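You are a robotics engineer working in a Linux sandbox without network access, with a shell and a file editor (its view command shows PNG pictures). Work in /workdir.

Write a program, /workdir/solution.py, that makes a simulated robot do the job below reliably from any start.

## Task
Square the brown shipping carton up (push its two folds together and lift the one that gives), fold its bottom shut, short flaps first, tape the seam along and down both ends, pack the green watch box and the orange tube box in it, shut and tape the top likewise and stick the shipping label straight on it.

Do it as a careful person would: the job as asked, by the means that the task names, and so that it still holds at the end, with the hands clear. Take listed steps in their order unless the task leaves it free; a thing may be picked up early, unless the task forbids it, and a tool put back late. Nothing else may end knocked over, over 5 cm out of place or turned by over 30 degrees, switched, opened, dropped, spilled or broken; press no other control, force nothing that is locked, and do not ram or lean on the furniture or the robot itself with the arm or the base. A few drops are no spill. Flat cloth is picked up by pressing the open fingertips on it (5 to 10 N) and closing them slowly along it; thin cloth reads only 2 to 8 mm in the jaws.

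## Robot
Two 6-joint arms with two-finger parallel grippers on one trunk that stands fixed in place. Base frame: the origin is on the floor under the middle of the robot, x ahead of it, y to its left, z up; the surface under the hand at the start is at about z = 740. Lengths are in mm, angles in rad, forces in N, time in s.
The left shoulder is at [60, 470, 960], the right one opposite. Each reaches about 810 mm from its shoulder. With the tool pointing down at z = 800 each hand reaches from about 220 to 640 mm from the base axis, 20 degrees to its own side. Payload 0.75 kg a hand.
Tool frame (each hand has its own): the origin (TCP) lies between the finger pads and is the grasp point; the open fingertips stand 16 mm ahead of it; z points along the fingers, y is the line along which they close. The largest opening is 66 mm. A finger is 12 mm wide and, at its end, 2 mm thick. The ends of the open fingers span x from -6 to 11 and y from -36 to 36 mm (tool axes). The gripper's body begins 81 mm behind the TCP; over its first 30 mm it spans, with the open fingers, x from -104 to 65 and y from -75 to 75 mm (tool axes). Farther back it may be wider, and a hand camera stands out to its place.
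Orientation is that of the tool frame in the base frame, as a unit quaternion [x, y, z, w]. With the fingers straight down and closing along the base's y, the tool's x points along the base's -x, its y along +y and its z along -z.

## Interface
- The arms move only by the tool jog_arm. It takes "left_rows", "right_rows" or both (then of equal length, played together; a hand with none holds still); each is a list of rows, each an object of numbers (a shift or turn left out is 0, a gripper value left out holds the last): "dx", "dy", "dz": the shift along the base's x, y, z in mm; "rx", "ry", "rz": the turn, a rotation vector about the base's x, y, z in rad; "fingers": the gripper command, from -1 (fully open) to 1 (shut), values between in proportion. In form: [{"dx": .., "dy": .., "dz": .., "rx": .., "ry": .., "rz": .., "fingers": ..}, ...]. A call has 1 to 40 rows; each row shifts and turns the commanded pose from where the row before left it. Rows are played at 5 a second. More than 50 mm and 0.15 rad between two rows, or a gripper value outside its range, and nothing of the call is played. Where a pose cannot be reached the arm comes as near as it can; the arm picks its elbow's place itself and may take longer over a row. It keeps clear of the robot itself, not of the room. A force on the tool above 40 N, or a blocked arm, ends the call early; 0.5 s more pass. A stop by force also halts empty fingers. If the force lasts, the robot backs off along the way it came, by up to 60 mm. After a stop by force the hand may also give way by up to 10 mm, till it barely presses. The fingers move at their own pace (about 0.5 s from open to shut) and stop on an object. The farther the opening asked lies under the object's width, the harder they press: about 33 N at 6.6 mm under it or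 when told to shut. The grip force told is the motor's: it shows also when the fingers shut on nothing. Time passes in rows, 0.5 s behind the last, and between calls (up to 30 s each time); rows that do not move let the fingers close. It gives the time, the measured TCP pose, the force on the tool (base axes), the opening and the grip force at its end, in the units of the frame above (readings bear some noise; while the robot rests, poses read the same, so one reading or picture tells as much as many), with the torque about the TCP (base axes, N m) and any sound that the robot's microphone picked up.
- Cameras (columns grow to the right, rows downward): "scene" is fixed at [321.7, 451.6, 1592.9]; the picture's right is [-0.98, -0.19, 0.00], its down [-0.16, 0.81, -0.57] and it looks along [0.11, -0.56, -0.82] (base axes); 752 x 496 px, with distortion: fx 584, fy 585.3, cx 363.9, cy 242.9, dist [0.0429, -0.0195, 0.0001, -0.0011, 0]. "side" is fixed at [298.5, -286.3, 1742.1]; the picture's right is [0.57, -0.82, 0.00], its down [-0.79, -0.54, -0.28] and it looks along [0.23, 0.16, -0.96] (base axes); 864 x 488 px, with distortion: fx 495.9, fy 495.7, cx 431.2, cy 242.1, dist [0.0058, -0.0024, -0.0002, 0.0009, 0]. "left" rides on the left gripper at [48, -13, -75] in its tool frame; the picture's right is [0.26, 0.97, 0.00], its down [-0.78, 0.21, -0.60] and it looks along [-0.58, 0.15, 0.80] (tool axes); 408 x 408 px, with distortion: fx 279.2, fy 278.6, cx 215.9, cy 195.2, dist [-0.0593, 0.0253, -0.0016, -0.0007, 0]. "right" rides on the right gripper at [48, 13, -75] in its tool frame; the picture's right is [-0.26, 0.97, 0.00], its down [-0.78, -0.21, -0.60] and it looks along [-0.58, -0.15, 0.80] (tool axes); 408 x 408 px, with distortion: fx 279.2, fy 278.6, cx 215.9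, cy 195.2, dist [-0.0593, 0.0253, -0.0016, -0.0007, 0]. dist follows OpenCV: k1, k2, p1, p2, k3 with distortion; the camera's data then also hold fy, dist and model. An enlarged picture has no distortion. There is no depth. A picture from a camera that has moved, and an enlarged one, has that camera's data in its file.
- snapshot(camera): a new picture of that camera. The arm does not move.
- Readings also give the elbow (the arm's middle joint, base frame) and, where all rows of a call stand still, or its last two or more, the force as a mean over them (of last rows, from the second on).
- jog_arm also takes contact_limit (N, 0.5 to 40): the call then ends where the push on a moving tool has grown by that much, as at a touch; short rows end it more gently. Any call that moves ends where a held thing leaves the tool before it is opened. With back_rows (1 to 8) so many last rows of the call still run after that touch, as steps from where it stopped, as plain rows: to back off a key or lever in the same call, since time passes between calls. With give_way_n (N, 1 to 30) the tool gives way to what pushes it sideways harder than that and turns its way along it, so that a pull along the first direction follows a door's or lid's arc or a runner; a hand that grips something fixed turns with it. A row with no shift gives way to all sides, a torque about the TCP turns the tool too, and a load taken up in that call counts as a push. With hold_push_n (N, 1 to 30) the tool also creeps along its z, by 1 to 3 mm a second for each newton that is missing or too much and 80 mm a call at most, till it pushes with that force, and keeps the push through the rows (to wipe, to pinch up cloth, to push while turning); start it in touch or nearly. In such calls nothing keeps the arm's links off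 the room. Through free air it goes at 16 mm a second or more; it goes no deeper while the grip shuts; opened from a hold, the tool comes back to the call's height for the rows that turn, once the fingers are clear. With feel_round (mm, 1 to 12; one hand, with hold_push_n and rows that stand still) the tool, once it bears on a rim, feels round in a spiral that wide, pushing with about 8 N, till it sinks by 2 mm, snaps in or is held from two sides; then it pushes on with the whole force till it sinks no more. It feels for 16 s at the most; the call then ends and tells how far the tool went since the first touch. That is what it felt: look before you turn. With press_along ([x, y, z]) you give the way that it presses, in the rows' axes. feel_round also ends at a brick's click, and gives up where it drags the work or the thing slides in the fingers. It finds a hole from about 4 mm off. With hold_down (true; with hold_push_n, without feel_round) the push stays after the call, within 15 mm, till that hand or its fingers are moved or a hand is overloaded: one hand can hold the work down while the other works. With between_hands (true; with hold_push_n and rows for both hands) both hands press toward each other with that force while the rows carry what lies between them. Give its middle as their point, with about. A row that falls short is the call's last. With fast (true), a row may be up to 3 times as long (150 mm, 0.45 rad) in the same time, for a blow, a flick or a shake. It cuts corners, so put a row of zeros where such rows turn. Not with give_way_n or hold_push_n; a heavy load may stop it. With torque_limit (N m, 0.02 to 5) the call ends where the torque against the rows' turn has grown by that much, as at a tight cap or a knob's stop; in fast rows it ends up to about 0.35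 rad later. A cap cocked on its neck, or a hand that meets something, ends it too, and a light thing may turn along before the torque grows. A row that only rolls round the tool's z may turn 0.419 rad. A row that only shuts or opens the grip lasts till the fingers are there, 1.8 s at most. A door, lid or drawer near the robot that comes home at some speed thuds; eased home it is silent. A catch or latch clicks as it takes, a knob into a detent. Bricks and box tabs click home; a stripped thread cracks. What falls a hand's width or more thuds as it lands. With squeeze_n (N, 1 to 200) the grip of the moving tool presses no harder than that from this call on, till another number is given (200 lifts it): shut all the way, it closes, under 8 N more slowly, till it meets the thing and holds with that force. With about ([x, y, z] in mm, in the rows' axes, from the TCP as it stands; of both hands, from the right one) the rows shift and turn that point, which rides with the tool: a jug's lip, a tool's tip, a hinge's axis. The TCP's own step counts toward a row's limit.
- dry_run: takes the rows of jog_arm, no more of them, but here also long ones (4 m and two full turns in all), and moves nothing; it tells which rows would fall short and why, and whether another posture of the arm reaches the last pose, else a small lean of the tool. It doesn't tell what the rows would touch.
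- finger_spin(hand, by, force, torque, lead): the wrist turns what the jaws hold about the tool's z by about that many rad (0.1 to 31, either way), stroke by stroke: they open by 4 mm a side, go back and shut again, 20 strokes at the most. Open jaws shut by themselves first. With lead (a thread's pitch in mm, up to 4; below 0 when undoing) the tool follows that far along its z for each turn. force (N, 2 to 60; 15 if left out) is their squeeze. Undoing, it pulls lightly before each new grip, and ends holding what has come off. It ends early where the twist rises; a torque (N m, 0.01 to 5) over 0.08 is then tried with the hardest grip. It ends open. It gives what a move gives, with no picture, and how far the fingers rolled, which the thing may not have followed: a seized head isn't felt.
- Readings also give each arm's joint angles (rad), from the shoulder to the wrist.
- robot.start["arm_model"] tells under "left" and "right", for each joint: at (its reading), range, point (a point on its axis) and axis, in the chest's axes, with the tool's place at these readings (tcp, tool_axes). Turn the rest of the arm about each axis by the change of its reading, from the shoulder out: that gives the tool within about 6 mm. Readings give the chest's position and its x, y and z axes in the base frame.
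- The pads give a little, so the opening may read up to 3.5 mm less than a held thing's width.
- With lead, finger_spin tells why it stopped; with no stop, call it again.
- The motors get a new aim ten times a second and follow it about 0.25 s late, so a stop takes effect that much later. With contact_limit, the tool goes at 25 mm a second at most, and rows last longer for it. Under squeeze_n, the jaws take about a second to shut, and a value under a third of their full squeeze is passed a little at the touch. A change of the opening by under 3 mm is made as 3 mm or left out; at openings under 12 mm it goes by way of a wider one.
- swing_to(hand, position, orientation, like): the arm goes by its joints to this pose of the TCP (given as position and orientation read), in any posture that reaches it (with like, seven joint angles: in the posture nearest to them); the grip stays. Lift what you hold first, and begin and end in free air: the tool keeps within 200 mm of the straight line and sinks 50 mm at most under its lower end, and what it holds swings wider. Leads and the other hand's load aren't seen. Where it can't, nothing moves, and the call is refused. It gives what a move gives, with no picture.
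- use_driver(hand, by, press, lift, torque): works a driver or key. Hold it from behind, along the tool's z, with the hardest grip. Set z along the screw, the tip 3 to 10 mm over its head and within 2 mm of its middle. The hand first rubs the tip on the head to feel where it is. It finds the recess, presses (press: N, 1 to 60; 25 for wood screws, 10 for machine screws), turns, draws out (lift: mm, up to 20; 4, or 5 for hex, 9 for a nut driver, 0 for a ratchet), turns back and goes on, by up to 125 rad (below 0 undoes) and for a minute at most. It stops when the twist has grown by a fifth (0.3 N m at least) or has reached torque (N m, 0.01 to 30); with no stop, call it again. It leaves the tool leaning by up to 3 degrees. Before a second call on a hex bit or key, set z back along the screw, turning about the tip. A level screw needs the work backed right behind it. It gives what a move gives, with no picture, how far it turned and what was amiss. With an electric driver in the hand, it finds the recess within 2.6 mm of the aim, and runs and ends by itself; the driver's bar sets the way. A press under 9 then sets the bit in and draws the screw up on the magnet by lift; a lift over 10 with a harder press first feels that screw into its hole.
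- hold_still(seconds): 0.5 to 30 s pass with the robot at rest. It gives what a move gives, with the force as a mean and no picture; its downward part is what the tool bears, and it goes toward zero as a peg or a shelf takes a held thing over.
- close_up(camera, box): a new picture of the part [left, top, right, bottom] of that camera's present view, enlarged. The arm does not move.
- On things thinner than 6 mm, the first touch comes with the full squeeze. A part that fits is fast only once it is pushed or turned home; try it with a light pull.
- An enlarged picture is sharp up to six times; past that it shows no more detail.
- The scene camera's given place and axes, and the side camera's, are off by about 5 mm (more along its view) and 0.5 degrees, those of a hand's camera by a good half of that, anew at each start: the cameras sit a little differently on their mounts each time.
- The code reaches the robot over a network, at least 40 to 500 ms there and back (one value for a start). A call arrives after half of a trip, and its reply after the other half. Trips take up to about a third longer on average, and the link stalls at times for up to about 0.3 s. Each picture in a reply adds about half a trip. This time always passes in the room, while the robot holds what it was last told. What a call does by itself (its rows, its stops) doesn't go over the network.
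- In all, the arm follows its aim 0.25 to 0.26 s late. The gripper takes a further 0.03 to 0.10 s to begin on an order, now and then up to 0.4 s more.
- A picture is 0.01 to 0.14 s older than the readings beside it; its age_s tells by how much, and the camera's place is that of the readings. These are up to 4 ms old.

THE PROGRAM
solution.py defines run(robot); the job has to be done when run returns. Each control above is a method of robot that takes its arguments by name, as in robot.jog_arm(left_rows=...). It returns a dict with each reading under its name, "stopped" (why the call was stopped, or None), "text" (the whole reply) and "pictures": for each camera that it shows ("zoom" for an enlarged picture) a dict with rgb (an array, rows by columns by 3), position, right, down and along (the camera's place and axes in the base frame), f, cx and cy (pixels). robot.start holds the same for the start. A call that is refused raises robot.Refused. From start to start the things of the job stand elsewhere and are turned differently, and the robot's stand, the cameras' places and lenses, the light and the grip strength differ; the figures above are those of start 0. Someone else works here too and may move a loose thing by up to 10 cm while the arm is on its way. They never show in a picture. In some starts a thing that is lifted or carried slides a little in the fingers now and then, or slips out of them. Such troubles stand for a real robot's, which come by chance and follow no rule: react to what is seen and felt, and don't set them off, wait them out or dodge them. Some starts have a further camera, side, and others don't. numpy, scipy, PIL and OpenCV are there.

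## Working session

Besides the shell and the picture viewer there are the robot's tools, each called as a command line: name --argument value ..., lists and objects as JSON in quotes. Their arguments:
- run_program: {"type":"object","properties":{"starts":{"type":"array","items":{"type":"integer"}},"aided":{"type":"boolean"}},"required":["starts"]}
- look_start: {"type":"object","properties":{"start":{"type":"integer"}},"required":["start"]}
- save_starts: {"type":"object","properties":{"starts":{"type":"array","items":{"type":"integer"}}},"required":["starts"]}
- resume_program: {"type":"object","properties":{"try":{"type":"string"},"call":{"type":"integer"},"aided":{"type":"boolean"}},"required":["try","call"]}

Start 0 reads:
time_s: 0.0
left_position: [278.7, 76.1, 1049.0]
left_orientation: [0.002, 1.0, 0.007, -0.003]
left_force: [-0.4, 0.5, -0.9]
left_torque: [0.02, 0.03, 0.03]
left_opening: 65.9
left_grip_force: 0.1
left_joint angles: [1.065, 0.337, 0.0, 1.15, 0.0, 1.672, 1.059]
left_elbow: [134.8, 333.8, 1224.0]
right_position: [321.2, -146.4, 1064.6]
right_orientation: [-0.003, 1.0, -0.004, -0.004]
right_force: [-0.1, -0.1, 0.3]
right_torque: [0.03, -0.02, 0.01]
right_opening: 65.9
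right_grip_force: 0.0
right_joint angles: [0.892, 0.204, 0.0, 1.29, 0.002, 1.66, 0.885]
right_elbow: [134.9, -377.0, 1242.0]
chest position: [0.1, -0.1, 960.1]
chest axes: [[1.0, 0.0, 0.0], [0.0, 1.0, 0.0], [0.0, 0.0, 1.0]]
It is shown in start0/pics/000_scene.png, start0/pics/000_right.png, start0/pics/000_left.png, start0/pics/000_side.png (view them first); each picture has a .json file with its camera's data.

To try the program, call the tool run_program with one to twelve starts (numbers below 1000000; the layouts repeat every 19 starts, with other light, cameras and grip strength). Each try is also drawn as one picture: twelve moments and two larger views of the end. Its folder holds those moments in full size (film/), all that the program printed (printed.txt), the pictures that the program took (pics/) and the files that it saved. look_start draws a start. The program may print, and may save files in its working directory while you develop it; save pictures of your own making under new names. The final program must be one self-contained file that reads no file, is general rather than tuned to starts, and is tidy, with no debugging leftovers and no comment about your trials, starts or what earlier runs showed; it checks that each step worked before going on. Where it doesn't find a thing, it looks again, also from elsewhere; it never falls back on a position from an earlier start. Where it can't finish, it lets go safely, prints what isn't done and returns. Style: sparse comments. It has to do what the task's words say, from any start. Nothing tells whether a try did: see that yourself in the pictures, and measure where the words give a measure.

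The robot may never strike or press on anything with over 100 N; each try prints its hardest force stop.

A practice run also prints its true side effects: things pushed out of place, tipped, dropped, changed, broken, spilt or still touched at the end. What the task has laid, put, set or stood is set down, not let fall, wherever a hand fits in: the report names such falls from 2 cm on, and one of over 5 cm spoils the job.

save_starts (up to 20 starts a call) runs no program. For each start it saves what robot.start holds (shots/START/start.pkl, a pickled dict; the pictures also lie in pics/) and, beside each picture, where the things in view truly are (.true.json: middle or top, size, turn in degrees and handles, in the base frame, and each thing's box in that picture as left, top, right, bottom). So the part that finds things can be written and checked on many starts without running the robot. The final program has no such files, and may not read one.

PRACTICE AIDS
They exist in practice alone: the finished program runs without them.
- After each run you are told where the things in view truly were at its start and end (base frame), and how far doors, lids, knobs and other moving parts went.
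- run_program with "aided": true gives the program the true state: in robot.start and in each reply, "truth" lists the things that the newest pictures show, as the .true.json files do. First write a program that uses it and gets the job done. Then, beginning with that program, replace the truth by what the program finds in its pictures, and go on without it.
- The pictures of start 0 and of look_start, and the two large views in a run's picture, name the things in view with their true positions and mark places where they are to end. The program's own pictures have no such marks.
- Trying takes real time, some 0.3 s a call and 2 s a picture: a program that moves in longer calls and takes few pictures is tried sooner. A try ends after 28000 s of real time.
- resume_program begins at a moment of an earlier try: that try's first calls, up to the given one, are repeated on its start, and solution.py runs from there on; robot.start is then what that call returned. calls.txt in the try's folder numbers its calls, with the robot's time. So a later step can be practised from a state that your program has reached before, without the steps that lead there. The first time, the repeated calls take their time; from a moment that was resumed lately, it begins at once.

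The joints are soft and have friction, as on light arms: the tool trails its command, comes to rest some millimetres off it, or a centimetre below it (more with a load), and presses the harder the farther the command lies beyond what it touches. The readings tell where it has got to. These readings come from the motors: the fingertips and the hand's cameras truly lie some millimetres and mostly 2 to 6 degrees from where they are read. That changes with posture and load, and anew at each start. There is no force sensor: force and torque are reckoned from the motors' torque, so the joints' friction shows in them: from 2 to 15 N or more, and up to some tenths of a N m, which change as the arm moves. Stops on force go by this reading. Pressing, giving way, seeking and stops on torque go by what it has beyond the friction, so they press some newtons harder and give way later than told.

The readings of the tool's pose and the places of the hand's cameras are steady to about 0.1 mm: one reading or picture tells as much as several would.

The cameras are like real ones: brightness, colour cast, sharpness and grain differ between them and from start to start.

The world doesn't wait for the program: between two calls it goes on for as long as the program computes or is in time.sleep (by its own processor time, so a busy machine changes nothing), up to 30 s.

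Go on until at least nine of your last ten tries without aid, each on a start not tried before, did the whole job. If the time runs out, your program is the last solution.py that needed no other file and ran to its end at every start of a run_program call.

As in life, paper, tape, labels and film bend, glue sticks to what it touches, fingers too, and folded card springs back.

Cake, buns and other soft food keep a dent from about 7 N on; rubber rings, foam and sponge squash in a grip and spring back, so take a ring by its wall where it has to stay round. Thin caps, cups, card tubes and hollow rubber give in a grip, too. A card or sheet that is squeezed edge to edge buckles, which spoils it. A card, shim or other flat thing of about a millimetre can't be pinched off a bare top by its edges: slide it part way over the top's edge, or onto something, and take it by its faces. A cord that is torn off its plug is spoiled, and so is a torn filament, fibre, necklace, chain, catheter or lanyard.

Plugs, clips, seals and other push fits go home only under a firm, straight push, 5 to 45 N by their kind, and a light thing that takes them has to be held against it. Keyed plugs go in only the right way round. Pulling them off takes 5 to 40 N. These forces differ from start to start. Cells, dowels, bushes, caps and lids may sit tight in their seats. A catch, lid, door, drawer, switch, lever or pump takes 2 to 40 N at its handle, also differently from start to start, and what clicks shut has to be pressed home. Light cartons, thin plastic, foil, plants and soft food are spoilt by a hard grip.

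```bash
cd /workdir; ls -laR . | head -50; nproc; free -g; python3 -V
```

```text
.:
total 16
drwxr-xr-x  4 agent agent 4096 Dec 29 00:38 .
drwxr-xr-x 22 root  root  4096 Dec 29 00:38 ..
drwxr-xr-x  2 agent agent 4096 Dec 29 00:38 pics
drwxr-xr-x  3 agent agent 4096 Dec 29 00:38 start0

./pics:
total 8
drwxr-xr-x 2 agent agent 4096 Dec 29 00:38 .
drwxr-xr-x 4 agent agent 4096 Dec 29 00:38 ..

./start0:
total 12
drwxr-xr-x 3 agent agent 4096 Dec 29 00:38 .
drwxr-xr-x 4 agent agent 4096 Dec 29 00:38 ..
drwxr-xr-x 2 agent agent 4096 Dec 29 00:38 pics

./start0/pics:
total 1588
drwxr-xr-x 2 agent agent   4096 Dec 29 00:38 .
drwxr-xr-x 3 agent agent   4096 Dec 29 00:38 ..
-rw-r--r-- 1 agent agent    275 Jan  1  1970 000_left.json
-rw-r--r-- 1 agent agent 257787 Jan  1  1970 000_left.png
-rw-r--r-- 1 agent agent    278 Jan  1  1970 000_right.json
-rw-r--r-- 1 agent agent 229458 Jan  1  1970 000_right.png
-rw-r--r-- 1 agent agent    276 Jan  1  1970 000_scene.json
-rw-r--r-- 1 agent agent 536872 Jan  1  1970 000_scene.png
-rw-r--r-- 1 agent agent    276 Jan  1  1970 000_side.json
-rw-r--r-- 1 agent agent 565601 Jan  1  1970 000_side.png
2
               total        used        free      shared  buff/cache   available
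Mem:               3           0           3           0           0           3
Swap:              0           0           0
Python 3.13.15
```

View /workdir/start0/pics/000_scene.png

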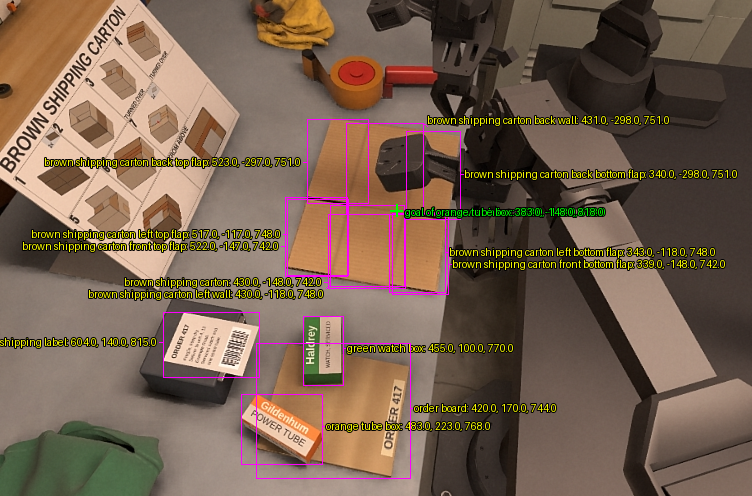

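View /workdir/start0/pics/000_side.png

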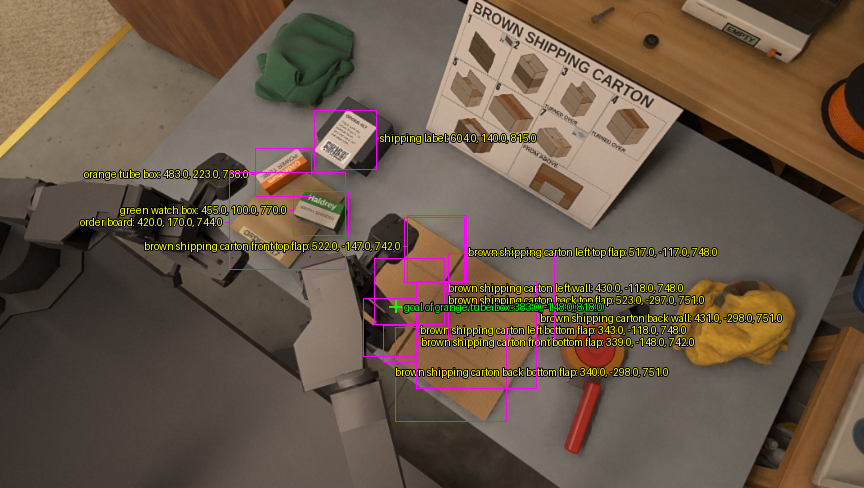

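View /workdir/start0/pics/000_left.png

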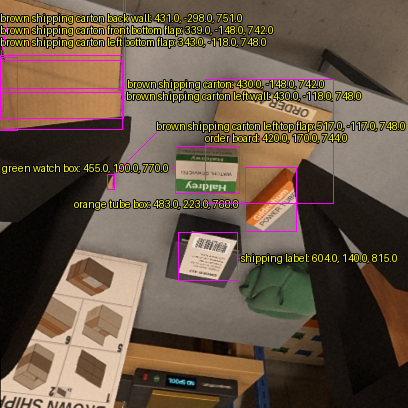

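View /workdir/start0/pics/000_right.png

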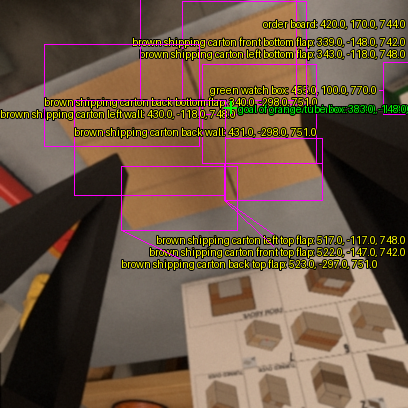

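save_starts --starts '[0,1,2,3,4,5,6,7,8,9,10,11,12,13,14,15,16,17,18]'

```text
shots/0: start.pkl, pics/000_scene.true.json, pics/000_right.true.json, pics/000_left.true.json, pics/000_side.true.json
shots/1: start.pkl, pics/000_scene.true.json, pics/000_right.true.json, pics/000_left.true.json, pics/000_side.true.json
shots/2: start.pkl, pics/000_scene.true.json, pics/000_right.true.json, pics/000_left.true.json, pics/000_side.true.json
shots/3: start.pkl, pics/000_scene.true.json, pics/000_right.true.json, pics/000_left.true.json, pics/000_side.true.json
shots/4: start.pkl, pics/000_scene.true.json, pics/000_right.true.json, pics/000_left.true.json, pics/000_side.true.json
shots/5: start.pkl, pics/000_scene.true.json, pics/000_right.true.json, pics/000_left.true.json, pics/000_side.true.json
shots/6: start.pkl, pics/000_scene.true.json, pics/000_right.true.json, pics/000_left.true.json, pics/000_side.true.json
shots/7: start.pkl, pics/000_scene.true.json, pics/000_right.true.json, pics/000_left.true.json, pics/000_side.true.json
shots/8: start.pkl, pics/000_scene.true.json, pics/000_right.true.json, pics/000_left.true.json, pics/000_side.true.json
shots/9: start.pkl, pics/000_scene.true.json, pics/000_right.true.json, pics/000_left.true.json, pics/000_side.true.json
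shots/10: start.pkl, pics/000_scene.true.json, pics/000_right.true.json, pics/000_left.true.json, pics/000_side.true.json
shots/11: start.pkl, pics/000_scene.true.json, pics/000_right.true.json, pics/000_left.true.json, pics/000_side.true.json
shots/12: start.pkl, pics/000_scene.true.json, pics/000_right.true.json, pics/000_left.true.json, pics/000_side.true.json
shots/13: start.pkl, pics/000_scene.true.json, pics/000_right.true.json, pics/000_left.true.json, pics/000_side.true.json
shots/14: start.pkl, pics/000_scene.true.json, pics/000_right.true.json, pics/000_left.true.json, pics/000_side.true.json
shots/15: start.pkl, pics/000_scene.true.json, pics/000_right.true.json, pics/000_left.true.json, pics/000_side.true.json
shots/16: start.pkl, pics/000_scene.true.json, pics/000_right.true.json, pics/000_left.true.json, pics/000_side.true.json
shots/17: start.pkl, pics/000_scene.true.json, pics/000_right.true.json, pics/000_left.true.json, pics/000_side.true.json
shots/18: start.pkl, pics/000_scene.true.json, pics/000_right.true.json, pics/000_left.true.json, pics/000_side.true.json
```

```bash
cd /workdir; cat start0/pics/*.json; pip list 2>/dev/null
```

```text
{"position": [231.2, 60.6, 1123.8], "right": [-0.2526, 0.9674, 0.0147], "down": [0.7803, 0.1948, 0.5943], "along": [0.5721, 0.1616, -0.8042], "f": 279.2, "cx": 215.9, "cy": 195.2, "fy": 278.6, "dist": [-0.0593, 0.0253, -0.0016, -0.0007, 0], "model": "radial", "age_s": 0.053}{"position": [273.5, -133.0, 1138.7], "right": [0.2517, 0.9677, -0.012], "down": [0.7809, -0.1958, 0.5931], "along": [0.5716, -0.1587, -0.8051], "f": 279.2, "cx": 215.9, "cy": 195.2, "fy": 278.6, "dist": [-0.0593, 0.0253, -0.0016, -0.0007, 0], "model": "radial", "age_s": 0.037}{"position": [321.7, 451.6, 1592.9], "right": [-0.9815, -0.1913, 0.0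], "down": [-0.1574, 0.8075, -0.5684], "along": [0.1087, -0.5579, -0.8227], "f": 584.0, "cx": 363.9, "cy": 242.9, "fy": 585.3, "dist": [0.0429, -0.0195, 0.0001, -0.0011, 0], "model": "radial", "age_s": 0.083}{"position": [298.5, -286.3, 1742.1], "right": [0.5678, -0.8232, 0.0], "down": [-0.7893, -0.5444, -0.2838], "along": [0.2336, 0.1611, -0.9589], "f": 495.9, "cx": 431.2, "cy": 242.1, "fy": 495.7, "dist": [0.0058, -0.0024, -0.0002, 0.0009, 0], "model": "radial", "age_s": 0.044}
```

```bash
cd /workdir; ls shots/0 shots/0/pics; python3 -c "
import json
for c in ['scene','side']:
    d=json.load(open(f'shots/0/pics/000_{c}.true.json'))
    for x in (d if isinstance(d,list) else d.items()): print(x)
    print()
import pickle
s=pickle.load(open('shots/0/start.pkl','rb'))
for k,v in s.items():
    if k=='pictures':
        for c,p in v.items(): print(c,{a:(b if a!='rgb' else b.shape) for a,b in p.items()})
    else: print(k,v)
"
```

```text
shots/0:
pics
start.pkl

shots/0/pics:
000_left.json
000_left.png
000_left.true.json
000_right.json
000_right.png
000_right.true.json
000_scene.json
000_scene.png
000_scene.true.json
000_side.json
000_side.png
000_side.true.json
('time_s', 0.0)
('things', [{'name': 'brown shipping carton', 'centre': [430.0, -148.0, 742.0], 'size': [210.0, 106.0, 4.0], 'yaw': -90.0, 'tilt': 0, 'foot_top_z': [740.0, 743.0], 'box': [328, 214, 405, 288]}, {'name': 'green watch box', 'centre': [455.0, 100.0, 770.0], 'size': [90.0, 55.0, 42.0], 'yaw': -77.0, 'tilt': 0, 'foot_top_z': [749.0, 791.0], 'box': [303, 316, 343, 385]}, {'name': 'brown shipping carton inside', 'top': [383.0, -148.0, 818.0], 'size': [198.0, 138.0], 'yaw': -90.0}, {'name': 'orange tube box', 'centre': [483.0, 223.0, 768.0], 'size': [105.0, 38.0, 38.0], 'yaw': 162.0, 'tilt': 0, 'foot_top_z':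 [749.0, 787.0], 'box': [241, 394, 322, 464]}, {'name': 'shipping label', 'centre': [604.0, 140.0, 815.0], 'size': [76.0, 114.0, 0.0], 'yaw': -90.0, 'tilt': 0, 'foot_top_z': [814.0, 816.0], 'box': [163, 312, 259, 377]}, {'name': 'brown shipping carton left bottom flap', 'centre': [343.0, -118.0, 748.0], 'handles': [[313.0, -142.0, 749.0]], 'moves': 'turns', 'axis': [0.01, -1.0, 0.03], 'pivot': [381.0, -118.0, 748.0], 'now': 0.0, 'shut_open': [90.0, 0.0], 'box': [389, 214, 445, 292]}, {'name': 'brown shipping carton front bottom flap', 'centre': [339.0, -148.0, 742.0], 'handles': [[309.0, -115.0, 742.0]], 'moves': 'turns', 'axis': [-0.01, 1.0, 0.0], 'pivot': [377.0, -148.0, 742.0], 'now': 0.0, 'shut_open': [90.0, 0.0], 'box': [392, 213, 448, 294]}, {'name': 'brown shipping carton left wall', 'centre': [430.0, -118.0, 748.0], 'moves': 'turns', 'axis': [-1.0, -0.01, 0.0], 'pivot': [431.0, -193.0, 749.0], 'now': 2.0, 'shut_open': [90.0, 0.0], 'box': [330, 205, 404, 286]}, {'name': 'brown shipping carton back bottom flap', 'centre': [340.0, -298.0, 751.0], 'handles': [[310.0, -332.0, 751.0]], 'moves': 'turns', 'axis': [0.01, -1.0, 0.0], 'pivot': [378.0, -298.0, 751.0], 'now': 0.0, 'shut_open': [90.0, 0.0], 'box': [406, 131, 460, 219]}, {'name': 'order board', 'centre': [420.0, 170.0, 744.0], 'size': [160.0, 190.0, 9.0], 'yaw': -90.0, 'tilt': 0, 'foot_top_z': [740.0, 749.0], 'box': [256, 343, 410, 478]}, {'name': 'brown shipping carton back wall', 'centre': [431.0, -298.0, 751.0], 'moves': 'turns', 'axis': [-1.0, -0.01, 0.0], 'pivot': [432.0, -403.0, 749.0], 'now': 178.0, 'shut_open': [90.0, 0.0], 'box': [346, 123, 423, 214]}, {'name': 'brown shipping carton left top flap', 'centre': [517.0, -117.0, 748.0], 'handles': [[547.0, -117.0, 748.0]], 'moves': 'turns', 'axis': [-0.01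, 1.0, -0.03], 'pivot': [479.0, -117.0, 748.0], 'now': 0.0, 'shut_open': [90.0, 0.0], 'box': [287, 199, 348, 275]}, {'name': 'brown shipping carton front top flap', 'centre': [522.0, -147.0, 742.0], 'handles': [[551.0, -147.0, 742.0]], 'moves': 'turns', 'axis': [0.01, -1.0, 0.0], 'pivot': [483.0, -147.0, 742.0], 'now': 0.0, 'shut_open': [90.0, 0.0], 'box': [285, 197, 347, 276]}, {'name': 'brown shipping carton back top flap', 'centre': [523.0, -297.0, 751.0], 'handles': [[552.0, -297.0, 751.0]], 'moves': 'turns', 'axis': [-0.01, 1.0, 0.0], 'pivot': [484.0, -297.0, 751.0], 'now': 0.0, 'shut_open': [90.0, 0.0], 'box': [307, 119, 368, 203]}])

('time_s', 0.0)
('things', [{'name': 'brown shipping carton', 'centre': [430.0, -148.0, 742.0], 'size': [210.0, 106.0, 4.0], 'yaw': -90.0, 'tilt': 0, 'foot_top_z': [740.0, 743.0]}, {'name': 'green watch box', 'centre': [455.0, 100.0, 770.0], 'size': [90.0, 55.0, 42.0], 'yaw': -77.0, 'tilt': 0, 'foot_top_z': [749.0, 791.0], 'box': [293, 191, 348, 235]}, {'name': 'brown shipping carton inside', 'top': [383.0, -148.0, 818.0], 'size': [198.0, 138.0], 'yaw': -90.0}, {'name': 'orange tube box', 'centre': [483.0, 223.0, 768.0], 'size': [105.0, 38.0, 38.0], 'yaw': 162.0, 'tilt': 0, 'foot_top_z': [749.0, 787.0], 'box': [255, 148, 311, 196]}, {'name': 'shipping label', 'centre': [604.0, 140.0, 815.0], 'size': [76.0, 114.0, 0.0], 'yaw': -90.0, 'tilt': 0, 'foot_top_z': [814.0, 816.0], 'box': [314, 110, 376, 169]}, {'name': 'brown shipping carton left bottom flap', 'centre': [343.0, -118.0, 748.0], 'handles': [[313.0, -142.0, 749.0]], 'moves': 'turns', 'axis': [0.01, -1.0, 0.03], 'pivot': [381.0, -118.0, 748.0], 'now': 0.0, 'shut_open': [90.0, 0.0], 'box': [363, 298, 416, 356]}, {'name': 'brown shipping carton front bottom flap', 'centre': [339.0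, -148.0, 742.0], 'handles': [[309.0, -115.0, 742.0]], 'moves': 'turns', 'axis': [-0.01, 1.0, 0.0], 'pivot': [377.0, -148.0, 742.0], 'now': 0.0, 'shut_open': [90.0, 0.0], 'box': [383, 325, 417, 362]}, {'name': 'brown shipping carton left wall', 'centre': [430.0, -118.0, 748.0], 'moves': 'turns', 'axis': [-1.0, -0.01, 0.0], 'pivot': [431.0, -193.0, 749.0], 'now': 2.0, 'shut_open': [90.0, 0.0], 'box': [374, 258, 444, 324]}, {'name': 'brown shipping carton back bottom flap', 'centre': [340.0, -298.0, 751.0], 'handles': [[310.0, -332.0, 751.0]], 'moves': 'turns', 'axis': [0.01, -1.0, 0.0], 'pivot': [378.0, -298.0, 751.0], 'now': 0.0, 'shut_open': [90.0, 0.0], 'box': [395, 327, 506, 421]}, {'name': 'order board', 'centre': [420.0, 170.0, 744.0], 'size': [160.0, 190.0, 9.0], 'yaw': -90.0, 'tilt': 0, 'foot_top_z': [740.0, 749.0], 'box': [229, 172, 345, 269]}, {'name': 'brown shipping carton back wall', 'centre': [431.0, -298.0, 751.0], 'moves': 'turns', 'axis': [-1.0, -0.01, 0.0], 'pivot': [432.0, -403.0, 749.0], 'now': 178.0, 'shut_open': [90.0, 0.0], 'box': [416, 281, 536, 388]}, {'name': 'brown shipping carton left top flap', 'centre': [517.0, -117.0, 748.0], 'handles': [[547.0, -117.0, 748.0]], 'moves': 'turns', 'axis': [-0.01, 1.0, -0.03], 'pivot': [479.0, -117.0, 748.0], 'now': 0.0, 'shut_open': [90.0, 0.0], 'box': [404, 217, 464, 282]}, {'name': 'brown shipping carton front top flap', 'centre': [522.0, -147.0, 742.0], 'handles': [[551.0, -147.0, 742.0]], 'moves': 'turns', 'axis': [0.01, -1.0, 0.0], 'pivot': [483.0, -147.0, 742.0], 'now': 0.0, 'shut_open': [90.0, 0.0], 'box': [407, 215, 466, 282]}, {'name': 'brown shipping carton back top flap', 'centre': [523.0, -297.0, 751.0], 'handles': [[552.0, -297.0, 751.0]], 'moves': 'turns', 'axis': [-0.01, 1.0, 0.0], 'pivot': [484.0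, -297.0, 751.0], 'now': 0.0, 'shut_open': [90.0, 0.0], 'box': [448, 253, 554, 339]}])

stopped None
text time_s: 0.0
left_position: [278.7, 76.1, 1049.0]
left_orientation: [0.002, 1.0, 0.007, -0.003]
left_force: [-0.4, 0.5, -0.9]
left_torque: [0.02, 0.03, 0.03]
left_opening: 65.9
left_grip_force: 0.1
left_joint angles: [1.065, 0.337, 0.0, 1.15, 0.0, 1.672, 1.059]
left_elbow: [134.8, 333.8, 1224.0]
right_position: [321.2, -146.4, 1064.6]
right_orientation: [-0.003, 1.0, -0.004, -0.004]
right_force: [-0.1, -0.1, 0.3]
right_torque: [0.03, -0.02, 0.01]
right_opening: 65.9
right_grip_force: 0.0
right_joint angles: [0.892, 0.204, 0.0, 1.29, 0.002, 1.66, 0.885]
right_elbow: [134.9, -377.0, 1242.0]
chest position: [0.1, -0.1, 960.1]
chest axes: [[1.0, 0.0, 0.0], [0.0, 1.0, 0.0], [0.0, 0.0, 1.0]]
time_s 0.0
left_position [278.7, 76.1, 1049.0]
left_orientation [0.002, 1.0, 0.007, -0.003]
left_force [-0.4, 0.5, -0.9]
left_torque [0.02, 0.03, 0.03]
left_opening 65.9
left_grip_force 0.1
left_joint angles [1.065, 0.337, 0.0, 1.15, 0.0, 1.672, 1.059]
left_elbow [134.8, 333.8, 1224.0]
right_position [321.2, -146.4, 1064.6]
right_orientation [-0.003, 1.0, -0.004, -0.004]
right_force [-0.1, -0.1, 0.3]
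right_torque [0.03, -0.02, 0.01]
right_opening 65.9
right_grip_force 0.0
right_joint angles [0.892, 0.204, 0.0, 1.29, 0.002, 1.66, 0.885]
right_elbow [134.9, -377.0, 1242.0]
chest position [0.1, -0.1, 960.1]
chest axes [[1.0, 0.0, 0.0], [0.0, 1.0, 0.0], [0.0, 0.0, 1.0]]
scene {'position': array([ 321.7,  451.6, 1592.9]), 'right': array([-0.9815, -0.1913,  0.    ]), 'down': array([-0.1574,  0.8075, -0.5684]), 'along': array([ 0.1087, -0.5579, -0.8227]), 'f': 584.0, 'cx': 363.9, 'cy': 242.9, 'fy': 585.3, 'dist': array([ 0.0429, -0.0195,  0.0001, -0.0011,  0.    ]), 'model': 'radial', 'age_s': 0.083, 'rgb': (496, 752, 3)}
right {'position': array([ 273.5, -133. , 1138.7]), 'right': array([ 0.2517,  0.9677, -0.012 ]), 'down': array([ 0.7809, -0.1958,  0.5931]), 'along': array([ 0.5716, -0.1587, -0.8051]), 'f': 279.2, 'cx': 215.9, 'cy': 195.2, 'fy': 278.6, 'dist': array([-0.0593,  0.0253, -0.0016, -0.0007,  0.    ]), 'model': 'radial', 'age_s': 0.037, 'rgb': (408, 408, 3)}
left {'position': array([ 231.2,   60.6, 1123.8]), 'right': array([-0.2526,  0.9674,  0.0147]), 'down': array([0.7803, 0.1948, 0.5943]), 'along': array([ 0.5721,  0.1616, -0.8042]), 'f': 279.2, 'cx': 215.9, 'cy': 195.2, 'fy': 278.6, 'dist': array([-0.0593,  0.0253, -0.0016, -0.0007,  0.    ]), 'model': 'radial', 'age_s': 0.053, 'rgb': (408, 408, 3)}
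side {'position': array([ 298.5, -286.3, 1742.1]), 'right': array([ 0.5678, -0.8232,  0.    ]), 'down': array([-0.7893, -0.5444, -0.2838]), 'along': array([ 0.2336,  0.1611, -0.9589]), 'f': 495.9, 'cx': 431.2, 'cy': 242.1, 'fy': 495.7, 'dist': array([ 0.0058, -0.0024, -0.0002,  0.0009,  0.    ]), 'model': 'radial', 'age_s': 0.044, 'rgb': (488, 864, 3)}
arm_model {'left': {'at': [1.06395, 0.33598, 0.0, 1.15087, 0.0, 1.67168, 1.06011], 'range': [[-3.05433, 3.05433], [-1.81514, 1.22173], [0.0, 0.0], [0.03491, 3.10669], [-3.05433, 3.05433], [-1.8326, 2.19911], [-3.05433, 3.05433]], 'point': [[60.0, 470.0, -48.1], [60.0, 470.0, 0.0], [60.0, 470.0, 0.0], [135.3, 334.4, 263.6], [232.0, 160.1, 280.4], [280.4, 73.0, 288.8], [279.5, 74.6, 184.0]], 'axis': [[0.0, 0.0, -1.0], [0.8743, 0.4854, 0.0], [0.0, 0.0, 0.0], [0.8743, 0.4854, 0.0], [-0.4837, 0.8712, -0.0839], [0.8743, 0.4854, 0.0001], [0.0081, -0.0148, 0.9999]], 'slides': [False, False, False, False, False, False, False], 'tcp': [278.8, 76.0, 89.1], 'tool_axes': [[-1.0, 0.003, 0.0074], [0.0031, 0.9999, 0.0148], [-0.0074, 0.0148, -0.9999]]}, 'right': {'at': [0.89099, 0.2049, 0.0, 1.28962, 0.00105, 1.66016, 0.88558], 'range': [[-3.05433, 3.05433], [-1.81514, 1.22173], [0.0, 0.0], [0.03491, 3.10669], [-3.05433, 3.05433], [-1.8326, 2.19911], [-3.05433, 3.05433]], 'point': [[60.0, -470.0, -48.0], [60.0, -470.0, 0.0], [60.0, -470.0, 0.0], [135.0, -377.2, 281.6], [260.4, -222.1, 296.8], [323.0, -144.5, 304.5], [322.1, -145.5, 199.7]], 'axis': [[0.0, 0.0, 1.0], [-0.7777, 0.6286, 0.0], [0.0, 0.0, 0.0], [-0.7777, 0.6286, 0.0], [0.6268, 0.7755, 0.0762], [-0.7778, 0.6285, 0.0011], [-0.0091, -0.0094, -0.9999]], 'slides': [False, False, False, False, False, False, False], 'tcp': [321.3, -146.4, 104.7], 'tool_axes': [[-1.0, -0.0047, 0.0083],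 [-0.0048, 0.9999, -0.0094], [-0.0083, -0.0094, -0.9999]]}}
```

View /workdir/shots/0/pics/000_scene.png

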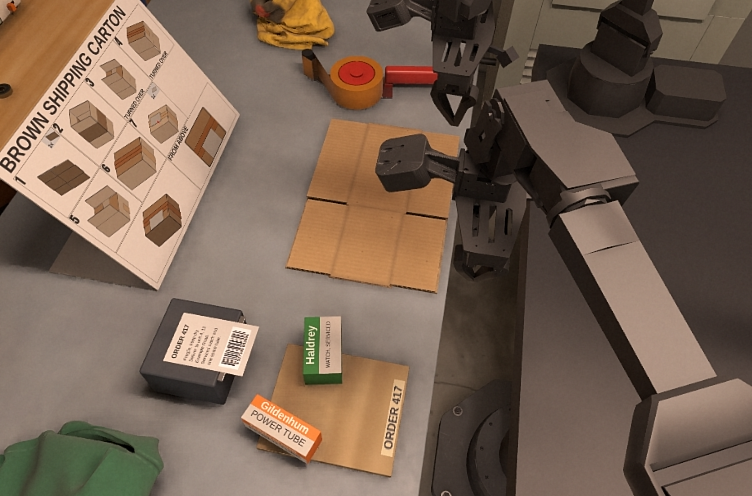

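```bash
cd /workdir; mkdir -p v; python3 -c "
from PIL import Image, ImageDraw
import json,pickle
for part in range(4):
    im=Image.new('RGB',(752*2,496*3))
    for k in range(6):
        s=part*6+k
        if s>18: break
        a=Image.open(f'shots/{s}/pics/000_scene.png').convert('RGB'); print(s,a.size)
        a=a.resize((752,int(a.size[1]*752/a.size[0])))
        ImageDraw.Draw(a).text((5,5),str(s),fill='red')
        im.paste(a,((k%2)*752,(k//2)*496))
    im.save(f'v/m{part}.png')
for s in range(19):
    st=pickle.load(open(f'shots/{s}/start.pkl','rb'))
    T={}
    for c in st['pictures']:
        for t in json.load(open(f'shots/{s}/pics/000_{c}.true.json'))['things']: T[t['name']]=t
    print(s, st['pictures']['scene']['position'], st['pictures']['side']['position'] if 'side' in st['pictures'] else None)
    for n,t in T.items():
        if 'flap' in n or 'wall' in n: continue
        print('   ',n,t.get('centre',t.get('top')),t.get('size'),t.get('yaw'))
"
```

```text
0 (752, 496)
1 (752, 496)
2 (752, 496)
3 (752, 496)
4 (752, 496)
5 (752, 496)
6 (752, 496)
7 (752, 496)
8 (752, 496)
9 (752, 496)
10 (752, 496)
11 (752, 496)
12 (752, 496)
13 (752, 496)
14 (752, 496)
15 (752, 496)
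16 (752, 496)
17 (752, 496)
18 (752, 496)
0 [ 321.7  451.6 1592.9] [ 298.5 -286.3 1742.1]
    brown shipping carton [430.0, -148.0, 742.0] [210.0, 106.0, 4.0] -90.0
    green watch box [455.0, 100.0, 770.0] [90.0, 55.0, 42.0] -77.0
    brown shipping carton inside [383.0, -148.0, 818.0] [198.0, 138.0] -90.0
    orange tube box [483.0, 223.0, 768.0] [105.0, 38.0, 38.0] 162.0
    shipping label [604.0, 140.0, 815.0] [76.0, 114.0, 0.0] -90.0
    order board [420.0, 170.0, 744.0] [160.0, 190.0, 9.0] -90.0
1 [ -70.8  536.7 1905.9] [ 125.4  -92.4 1755.6]
    brown shipping carton [387.0, -117.0, 742.0] [210.0, 106.0, 4.0] -115.0
    green watch box [409.0, 146.0, 770.0] [90.0, 55.0, 42.0] 73.0
    brown shipping carton inside [344.0, -98.0, 818.0] [198.0, 138.0] -115.0
    orange tube box [402.0, 275.0, 768.0] [105.0, 38.0, 38.0] 111.0
    shipping label [526.0, 94.0, 815.0] [76.0, 114.0, 0.0] -68.0
    order board [319.0, 205.0, 744.0] [160.0, 190.0, 9.0] -93.0
    label feeder [550.0, 104.0, 777.0] [120.0, 118.0, 75.0] -68.0
    red tape gun [381.0, -522.0, 769.0] [307.0, 125.0, 58.0] 3.0
2 [ 386.2 -723.5 1519.6] [ 228.3  192.2 1762.5]
    brown shipping carton [452.0, -154.0, 742.0] [210.0, 106.0, 4.0] -93.0
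    green watch box [367.0, 266.0, 770.0] [90.0, 55.0, 42.0] 20.0
    brown shipping carton inside [405.0, -151.0, 818.0] [198.0, 138.0] -93.0
    orange tube box [503.0, 209.0, 768.0] [105.0, 38.0, 38.0] -124.0
    shipping label [614.0, 163.0, 815.0] [76.0, 114.0, 0.0] -96.0
    order board [409.0, 217.0, 744.0] [160.0, 190.0, 9.0] -99.0
3 [ 285.9 -820.1 1447.5] [ 246.5  122.7 1742.7]
    brown shipping carton [448.0, -181.0, 742.0] [210.0, 106.0, 4.0] -62.0
    green watch box [355.0, 156.0, 770.0] [90.0, 55.0, 42.0] 29.0
    brown shipping carton inside [406.0, -203.0, 818.0] [198.0, 138.0] -62.0
    orange tube box [484.0, 79.0, 768.0] [105.0, 38.0, 38.0] -121.0
    shipping label [621.0, 72.0, 815.0] [76.0, 114.0, 0.0] -90.0
    order board [425.0, 120.0, 744.0] [160.0, 190.0, 9.0] -106.0
4 [  71.4 -869.5 1901.6] [ 160.1 -128.5 1766. ]
    brown shipping carton [382.0, -276.0, 742.0] [210.0, 106.0, 4.0] -83.0
    green watch box [401.0, -6.0, 770.0] [90.0, 55.0, 42.0] -123.0
    brown shipping carton inside [335.0, -282.0, 818.0] [198.0, 138.0] -83.0
    orange tube box [261.0, 107.0, 764.0] [105.0, 38.0, 38.0] 10.0
    shipping label [517.0, -24.0, 815.0] [76.0, 114.0, 0.0] -107.0
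5 [ 164.3 -583.  1547.4] [ 289.1   54.7 1772.6]
    brown shipping carton [378.0, -127.0, 742.0] [210.0, 106.0, 4.0] -83.0
    green watch box [333.0, 130.0, 768.0] [90.0, 55.0, 42.0] -163.0
    brown shipping carton inside [331.0, -133.0, 818.0] [198.0, 138.0] -83.0
    orange tube box [468.0, 262.0, 768.0] [105.0, 38.0, 38.0] -81.0
    shipping label [575.0, 116.0, 815.0] [76.0, 114.0, 0.0] -83.0
    order board [396.0, 208.0, 744.0] [160.0, 190.0, 9.0] -105.0
    label feeder [601.0, 119.0, 777.0] [120.0, 118.0, 75.0] -83.0
6 [ 159.7  683.7 1390. ] [ 333.4 -280.2 1757.1]
    brown shipping carton [486.0, -38.0, 742.0] [210.0, 106.0, 4.0] -92.0
    green watch box [337.0, 223.0, 770.0] [90.0, 55.0, 42.0] -167.0
    brown shipping carton inside [439.0, -36.0, 818.0] [198.0, 138.0] -92.0
    orange tube box [499.0, 169.0, 768.0] [105.0, 38.0, 38.0] 73.0
    shipping label [604.0, 190.0, 815.0] [76.0, 114.0, 0.0] -90.0
    order board [420.0, 220.0, 744.0] [160.0, 190.0, 9.0] -90.0
    label feeder [630.0, 190.0, 777.0] [120.0, 118.0, 75.0] -90.0
7 [1088.3 -377.3 1423.3] [  16.6 -707.4 1423.3]
    brown shipping carton [421.0, -81.0, 742.0] [210.0, 106.0, 4.0] -68.0
    green watch box [308.0, 314.0, 770.0] [90.0, 55.0, 42.0] 12.0
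    brown shipping carton inside [377.0, -99.0, 818.0] [198.0, 138.0] -68.0
    orange tube box [452.0, 242.0, 768.0] [105.0, 38.0, 38.0] 82.0
    shipping label [563.0, 163.0, 815.0] [76.0, 114.0, 0.0] -91.0
    order board [357.0, 230.0, 744.0] [160.0, 190.0, 9.0] -97.0
    label feeder [589.0, 163.0, 777.0] [120.0, 118.0, 75.0] -91.0
8 [-122.3  534.6 1698.7] [ 108.3   22.2 1933.9]
    green watch box [324.0, 153.0, 770.0] [90.0, 55.0, 42.0] -9.0
    brown shipping carton inside [452.0, -366.0, 818.0] [198.0, 138.0] 68.0
    orange tube box [456.0, 17.0, 768.0] [105.0, 38.0, 38.0] -176.0
    shipping label [566.0, 10.0, 815.0] [76.0, 114.0, 0.0] -83.0
    red tape gun [460.0, -629.0, 769.0] [307.0, 125.0, 58.0] 3.0
    carton leaflet [811.0, -279.0, 873.0] [420.0, 193.0, 265.0] -79.0
9 [ 388.3 -653.4 1568.7] [ 115.   277.8 2026.3]
    brown shipping carton [399.0, -127.0, 742.0] [210.0, 106.0, 4.0] -52.0
    green watch box [382.0, 108.0, 770.0] [90.0, 55.0, 42.0] 179.0
    brown shipping carton inside [362.0, -156.0, 818.0] [198.0, 138.0] -52.0
    orange tube box [473.0, 160.0, 768.0] [105.0, 38.0, 38.0] -76.0
    shipping label [566.0, 126.0, 815.0] [76.0, 114.0, 0.0] -82.0
    order board [381.0, 152.0, 744.0] [160.0, 190.0, 9.0] -88.0
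    label feeder [592.0, 130.0, 777.0] [120.0, 118.0, 75.0] -82.0
10 [ 187.9 -495.1 1637.2] [ 714.6   49.6 1749.1]
    brown shipping carton [384.0, -96.0, 742.0] [210.0, 106.0, 4.0] -85.0
    green watch box [329.0, 306.0, 770.0] [90.0, 55.0, 42.0] -102.0
    brown shipping carton inside [338.0, -100.0, 818.0] [198.0, 138.0] -85.0
    orange tube box [430.0, 216.0, 768.0] [105.0, 38.0, 38.0] -2.0
    shipping label [558.0, 194.0, 815.0] [76.0, 114.0, 0.0] -77.0
    order board [374.0, 269.0, 744.0] [160.0, 190.0, 9.0] -81.0
    label feeder [583.0, 200.0, 777.0] [120.0, 118.0, 75.0] -77.0
11 [ -24.3 -874.9 1794.1] [ 676.     8.4 1745.6]
    brown shipping carton [392.0, -130.0, 742.0] [210.0, 106.0, 4.0] -81.0
    green watch box [315.0, 183.0, 770.0] [90.0, 55.0, 42.0] 113.0
    brown shipping carton inside [346.0, -137.0, 818.0] [198.0, 138.0] -81.0
    orange tube box [426.0, 151.0, 768.0] [105.0, 38.0, 38.0] -100.0
    shipping label [511.0, 82.0, 815.0] [76.0, 114.0, 0.0] -87.0
    order board [346.0, 137.0, 744.0] [160.0, 190.0, 9.0] -103.0
12 [ 446.8 -815.5 1374.2] [ 285.    94.7 1788.4]
    brown shipping carton [495.0, -155.0, 742.0] [210.0, 106.0, 4.0] -93.0
    green watch box [389.0, 143.0, 770.0] [90.0, 55.0, 42.0] -154.0
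    brown shipping carton inside [448.0, -153.0, 818.0] [198.0, 138.0] -93.0
    orange tube box [503.0, 274.0, 768.0] [105.0, 38.0, 38.0] 94.0
    shipping label [628.0, 120.0, 815.0] [76.0, 114.0, 0.0] -103.0
    order board [433.0, 194.0, 744.0] [160.0, 190.0, 9.0] -75.0
    label feeder [653.0, 114.0, 777.0] [120.0, 118.0, 75.0] -103.0
13 [ 269.2 -690.3 1530.2] [ 215.4  235.3 1755.7]
    brown shipping carton [442.0, -109.0, 742.0] [210.0, 106.0, 4.0] -68.0
    green watch box [314.0, 256.0, 770.0] [90.0, 55.0, 42.0] -141.0
    brown shipping carton inside [398.0, -127.0, 818.0] [198.0, 138.0] -68.0
    orange tube box [431.0, 96.0, 768.0] [105.0, 38.0, 38.0] -7.0
    shipping label [568.0, 120.0, 815.0] [76.0, 114.0, 0.0] -80.0
    order board [370.0, 163.0, 744.0] [160.0, 190.0, 9.0] -103.0
    label feeder [593.0, 124.0, 777.0] [120.0, 118.0, 75.0] -80.0
14 [ 116.2 -693.  1491.7] [ 253.1  104.1 1717.5]
    brown shipping carton [433.0, -174.0, 742.0] [210.0, 106.0, 4.0] -57.0
    green watch box [378.0, 88.0, 770.0] [90.0, 55.0, 42.0] -172.0
    brown shipping carton inside [394.0, -200.0, 818.0] [198.0, 138.0] -57.0
    orange tube box [463.0, 112.0, 768.0] [105.0, 38.0, 38.0] -89.0
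    shipping label [626.0, 95.0, 815.0] [76.0, 114.0, 0.0] -91.0
    order board [408.0, 125.0, 744.0] [160.0, 190.0, 9.0] -88.0
15 [ 152.8 -700.4 1552.5] [ 744.6   69.4 1769.4]
    brown shipping carton [448.0, -199.0, 742.0] [210.0, 106.0, 4.0] -41.0
    green watch box [367.0, 175.0, 770.0] [90.0, 55.0, 42.0] -79.0
    brown shipping carton inside [417.0, -235.0, 818.0] [198.0, 138.0] -41.0
    orange tube box [455.0, 186.0, 768.0] [105.0, 38.0, 38.0] 100.0
    shipping label [617.0, 81.0, 815.0] [76.0, 114.0, 0.0] -115.0
    order board [437.0, 116.0, 744.0] [160.0, 190.0, 9.0] -95.0
    label feeder [641.0, 70.0, 777.0] [120.0, 118.0, 75.0] -115.0
16 [-305.9 -658.2 1694. ] [ 232.3  197.1 1743.1]
    brown shipping carton [376.0, -72.0, 742.0] [210.0, 106.0, 4.0] -76.0
    green watch box [322.0, 195.0, 770.0] [90.0, 55.0, 42.0] 47.0
    brown shipping carton inside [330.0, -84.0, 818.0] [198.0, 138.0] -76.0
    orange tube box [447.0, 209.0, 768.0] [105.0, 38.0, 38.0] 47.0
    shipping label [577.0, 234.0, 815.0] [76.0, 114.0, 0.0] -104.0
    order board [361.0, 232.0, 744.0] [160.0, 190.0, 9.0] -90.0
    red tape gun [440.0, -417.0, 769.0] [307.0, 125.0, 58.0] 7.0
17 [  31.  -791.1 1338.6] [ 336.9 -460.4 1736.3]
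    brown shipping carton [445.0, -144.0, 742.0] [210.0, 106.0, 4.0] -72.0
    green watch box [343.0, 135.0, 770.0] [90.0, 55.0, 42.0] -46.0
    brown shipping carton inside [401.0, -158.0, 818.0] [198.0, 138.0] -72.0
    orange tube box [496.0, 104.0, 768.0] [105.0, 38.0, 38.0] -124.0
    shipping label [601.0, 123.0, 815.0] [76.0, 114.0, 0.0] -88.0
    order board [420.0, 170.0, 744.0] [160.0, 190.0, 9.0] -90.0
18 [  94.  -766.1 1916.3] [ 268.2  144.2 1793.4]
    brown shipping carton [457.0, -143.0, 742.0] [210.0, 106.0, 4.0] -82.0
    green watch box [334.0, 257.0, 770.0] [90.0, 55.0, 42.0] 177.0
    brown shipping carton inside [410.0, -150.0, 818.0] [198.0, 138.0] -82.0
    orange tube box [292.0, 169.0, 768.0] [105.0, 38.0, 38.0] 179.0
    shipping label [570.0, 149.0, 815.0] [76.0, 114.0, 0.0] -103.0
    order board [370.0, 181.0, 744.0] [160.0, 190.0, 9.0] -96.0
```

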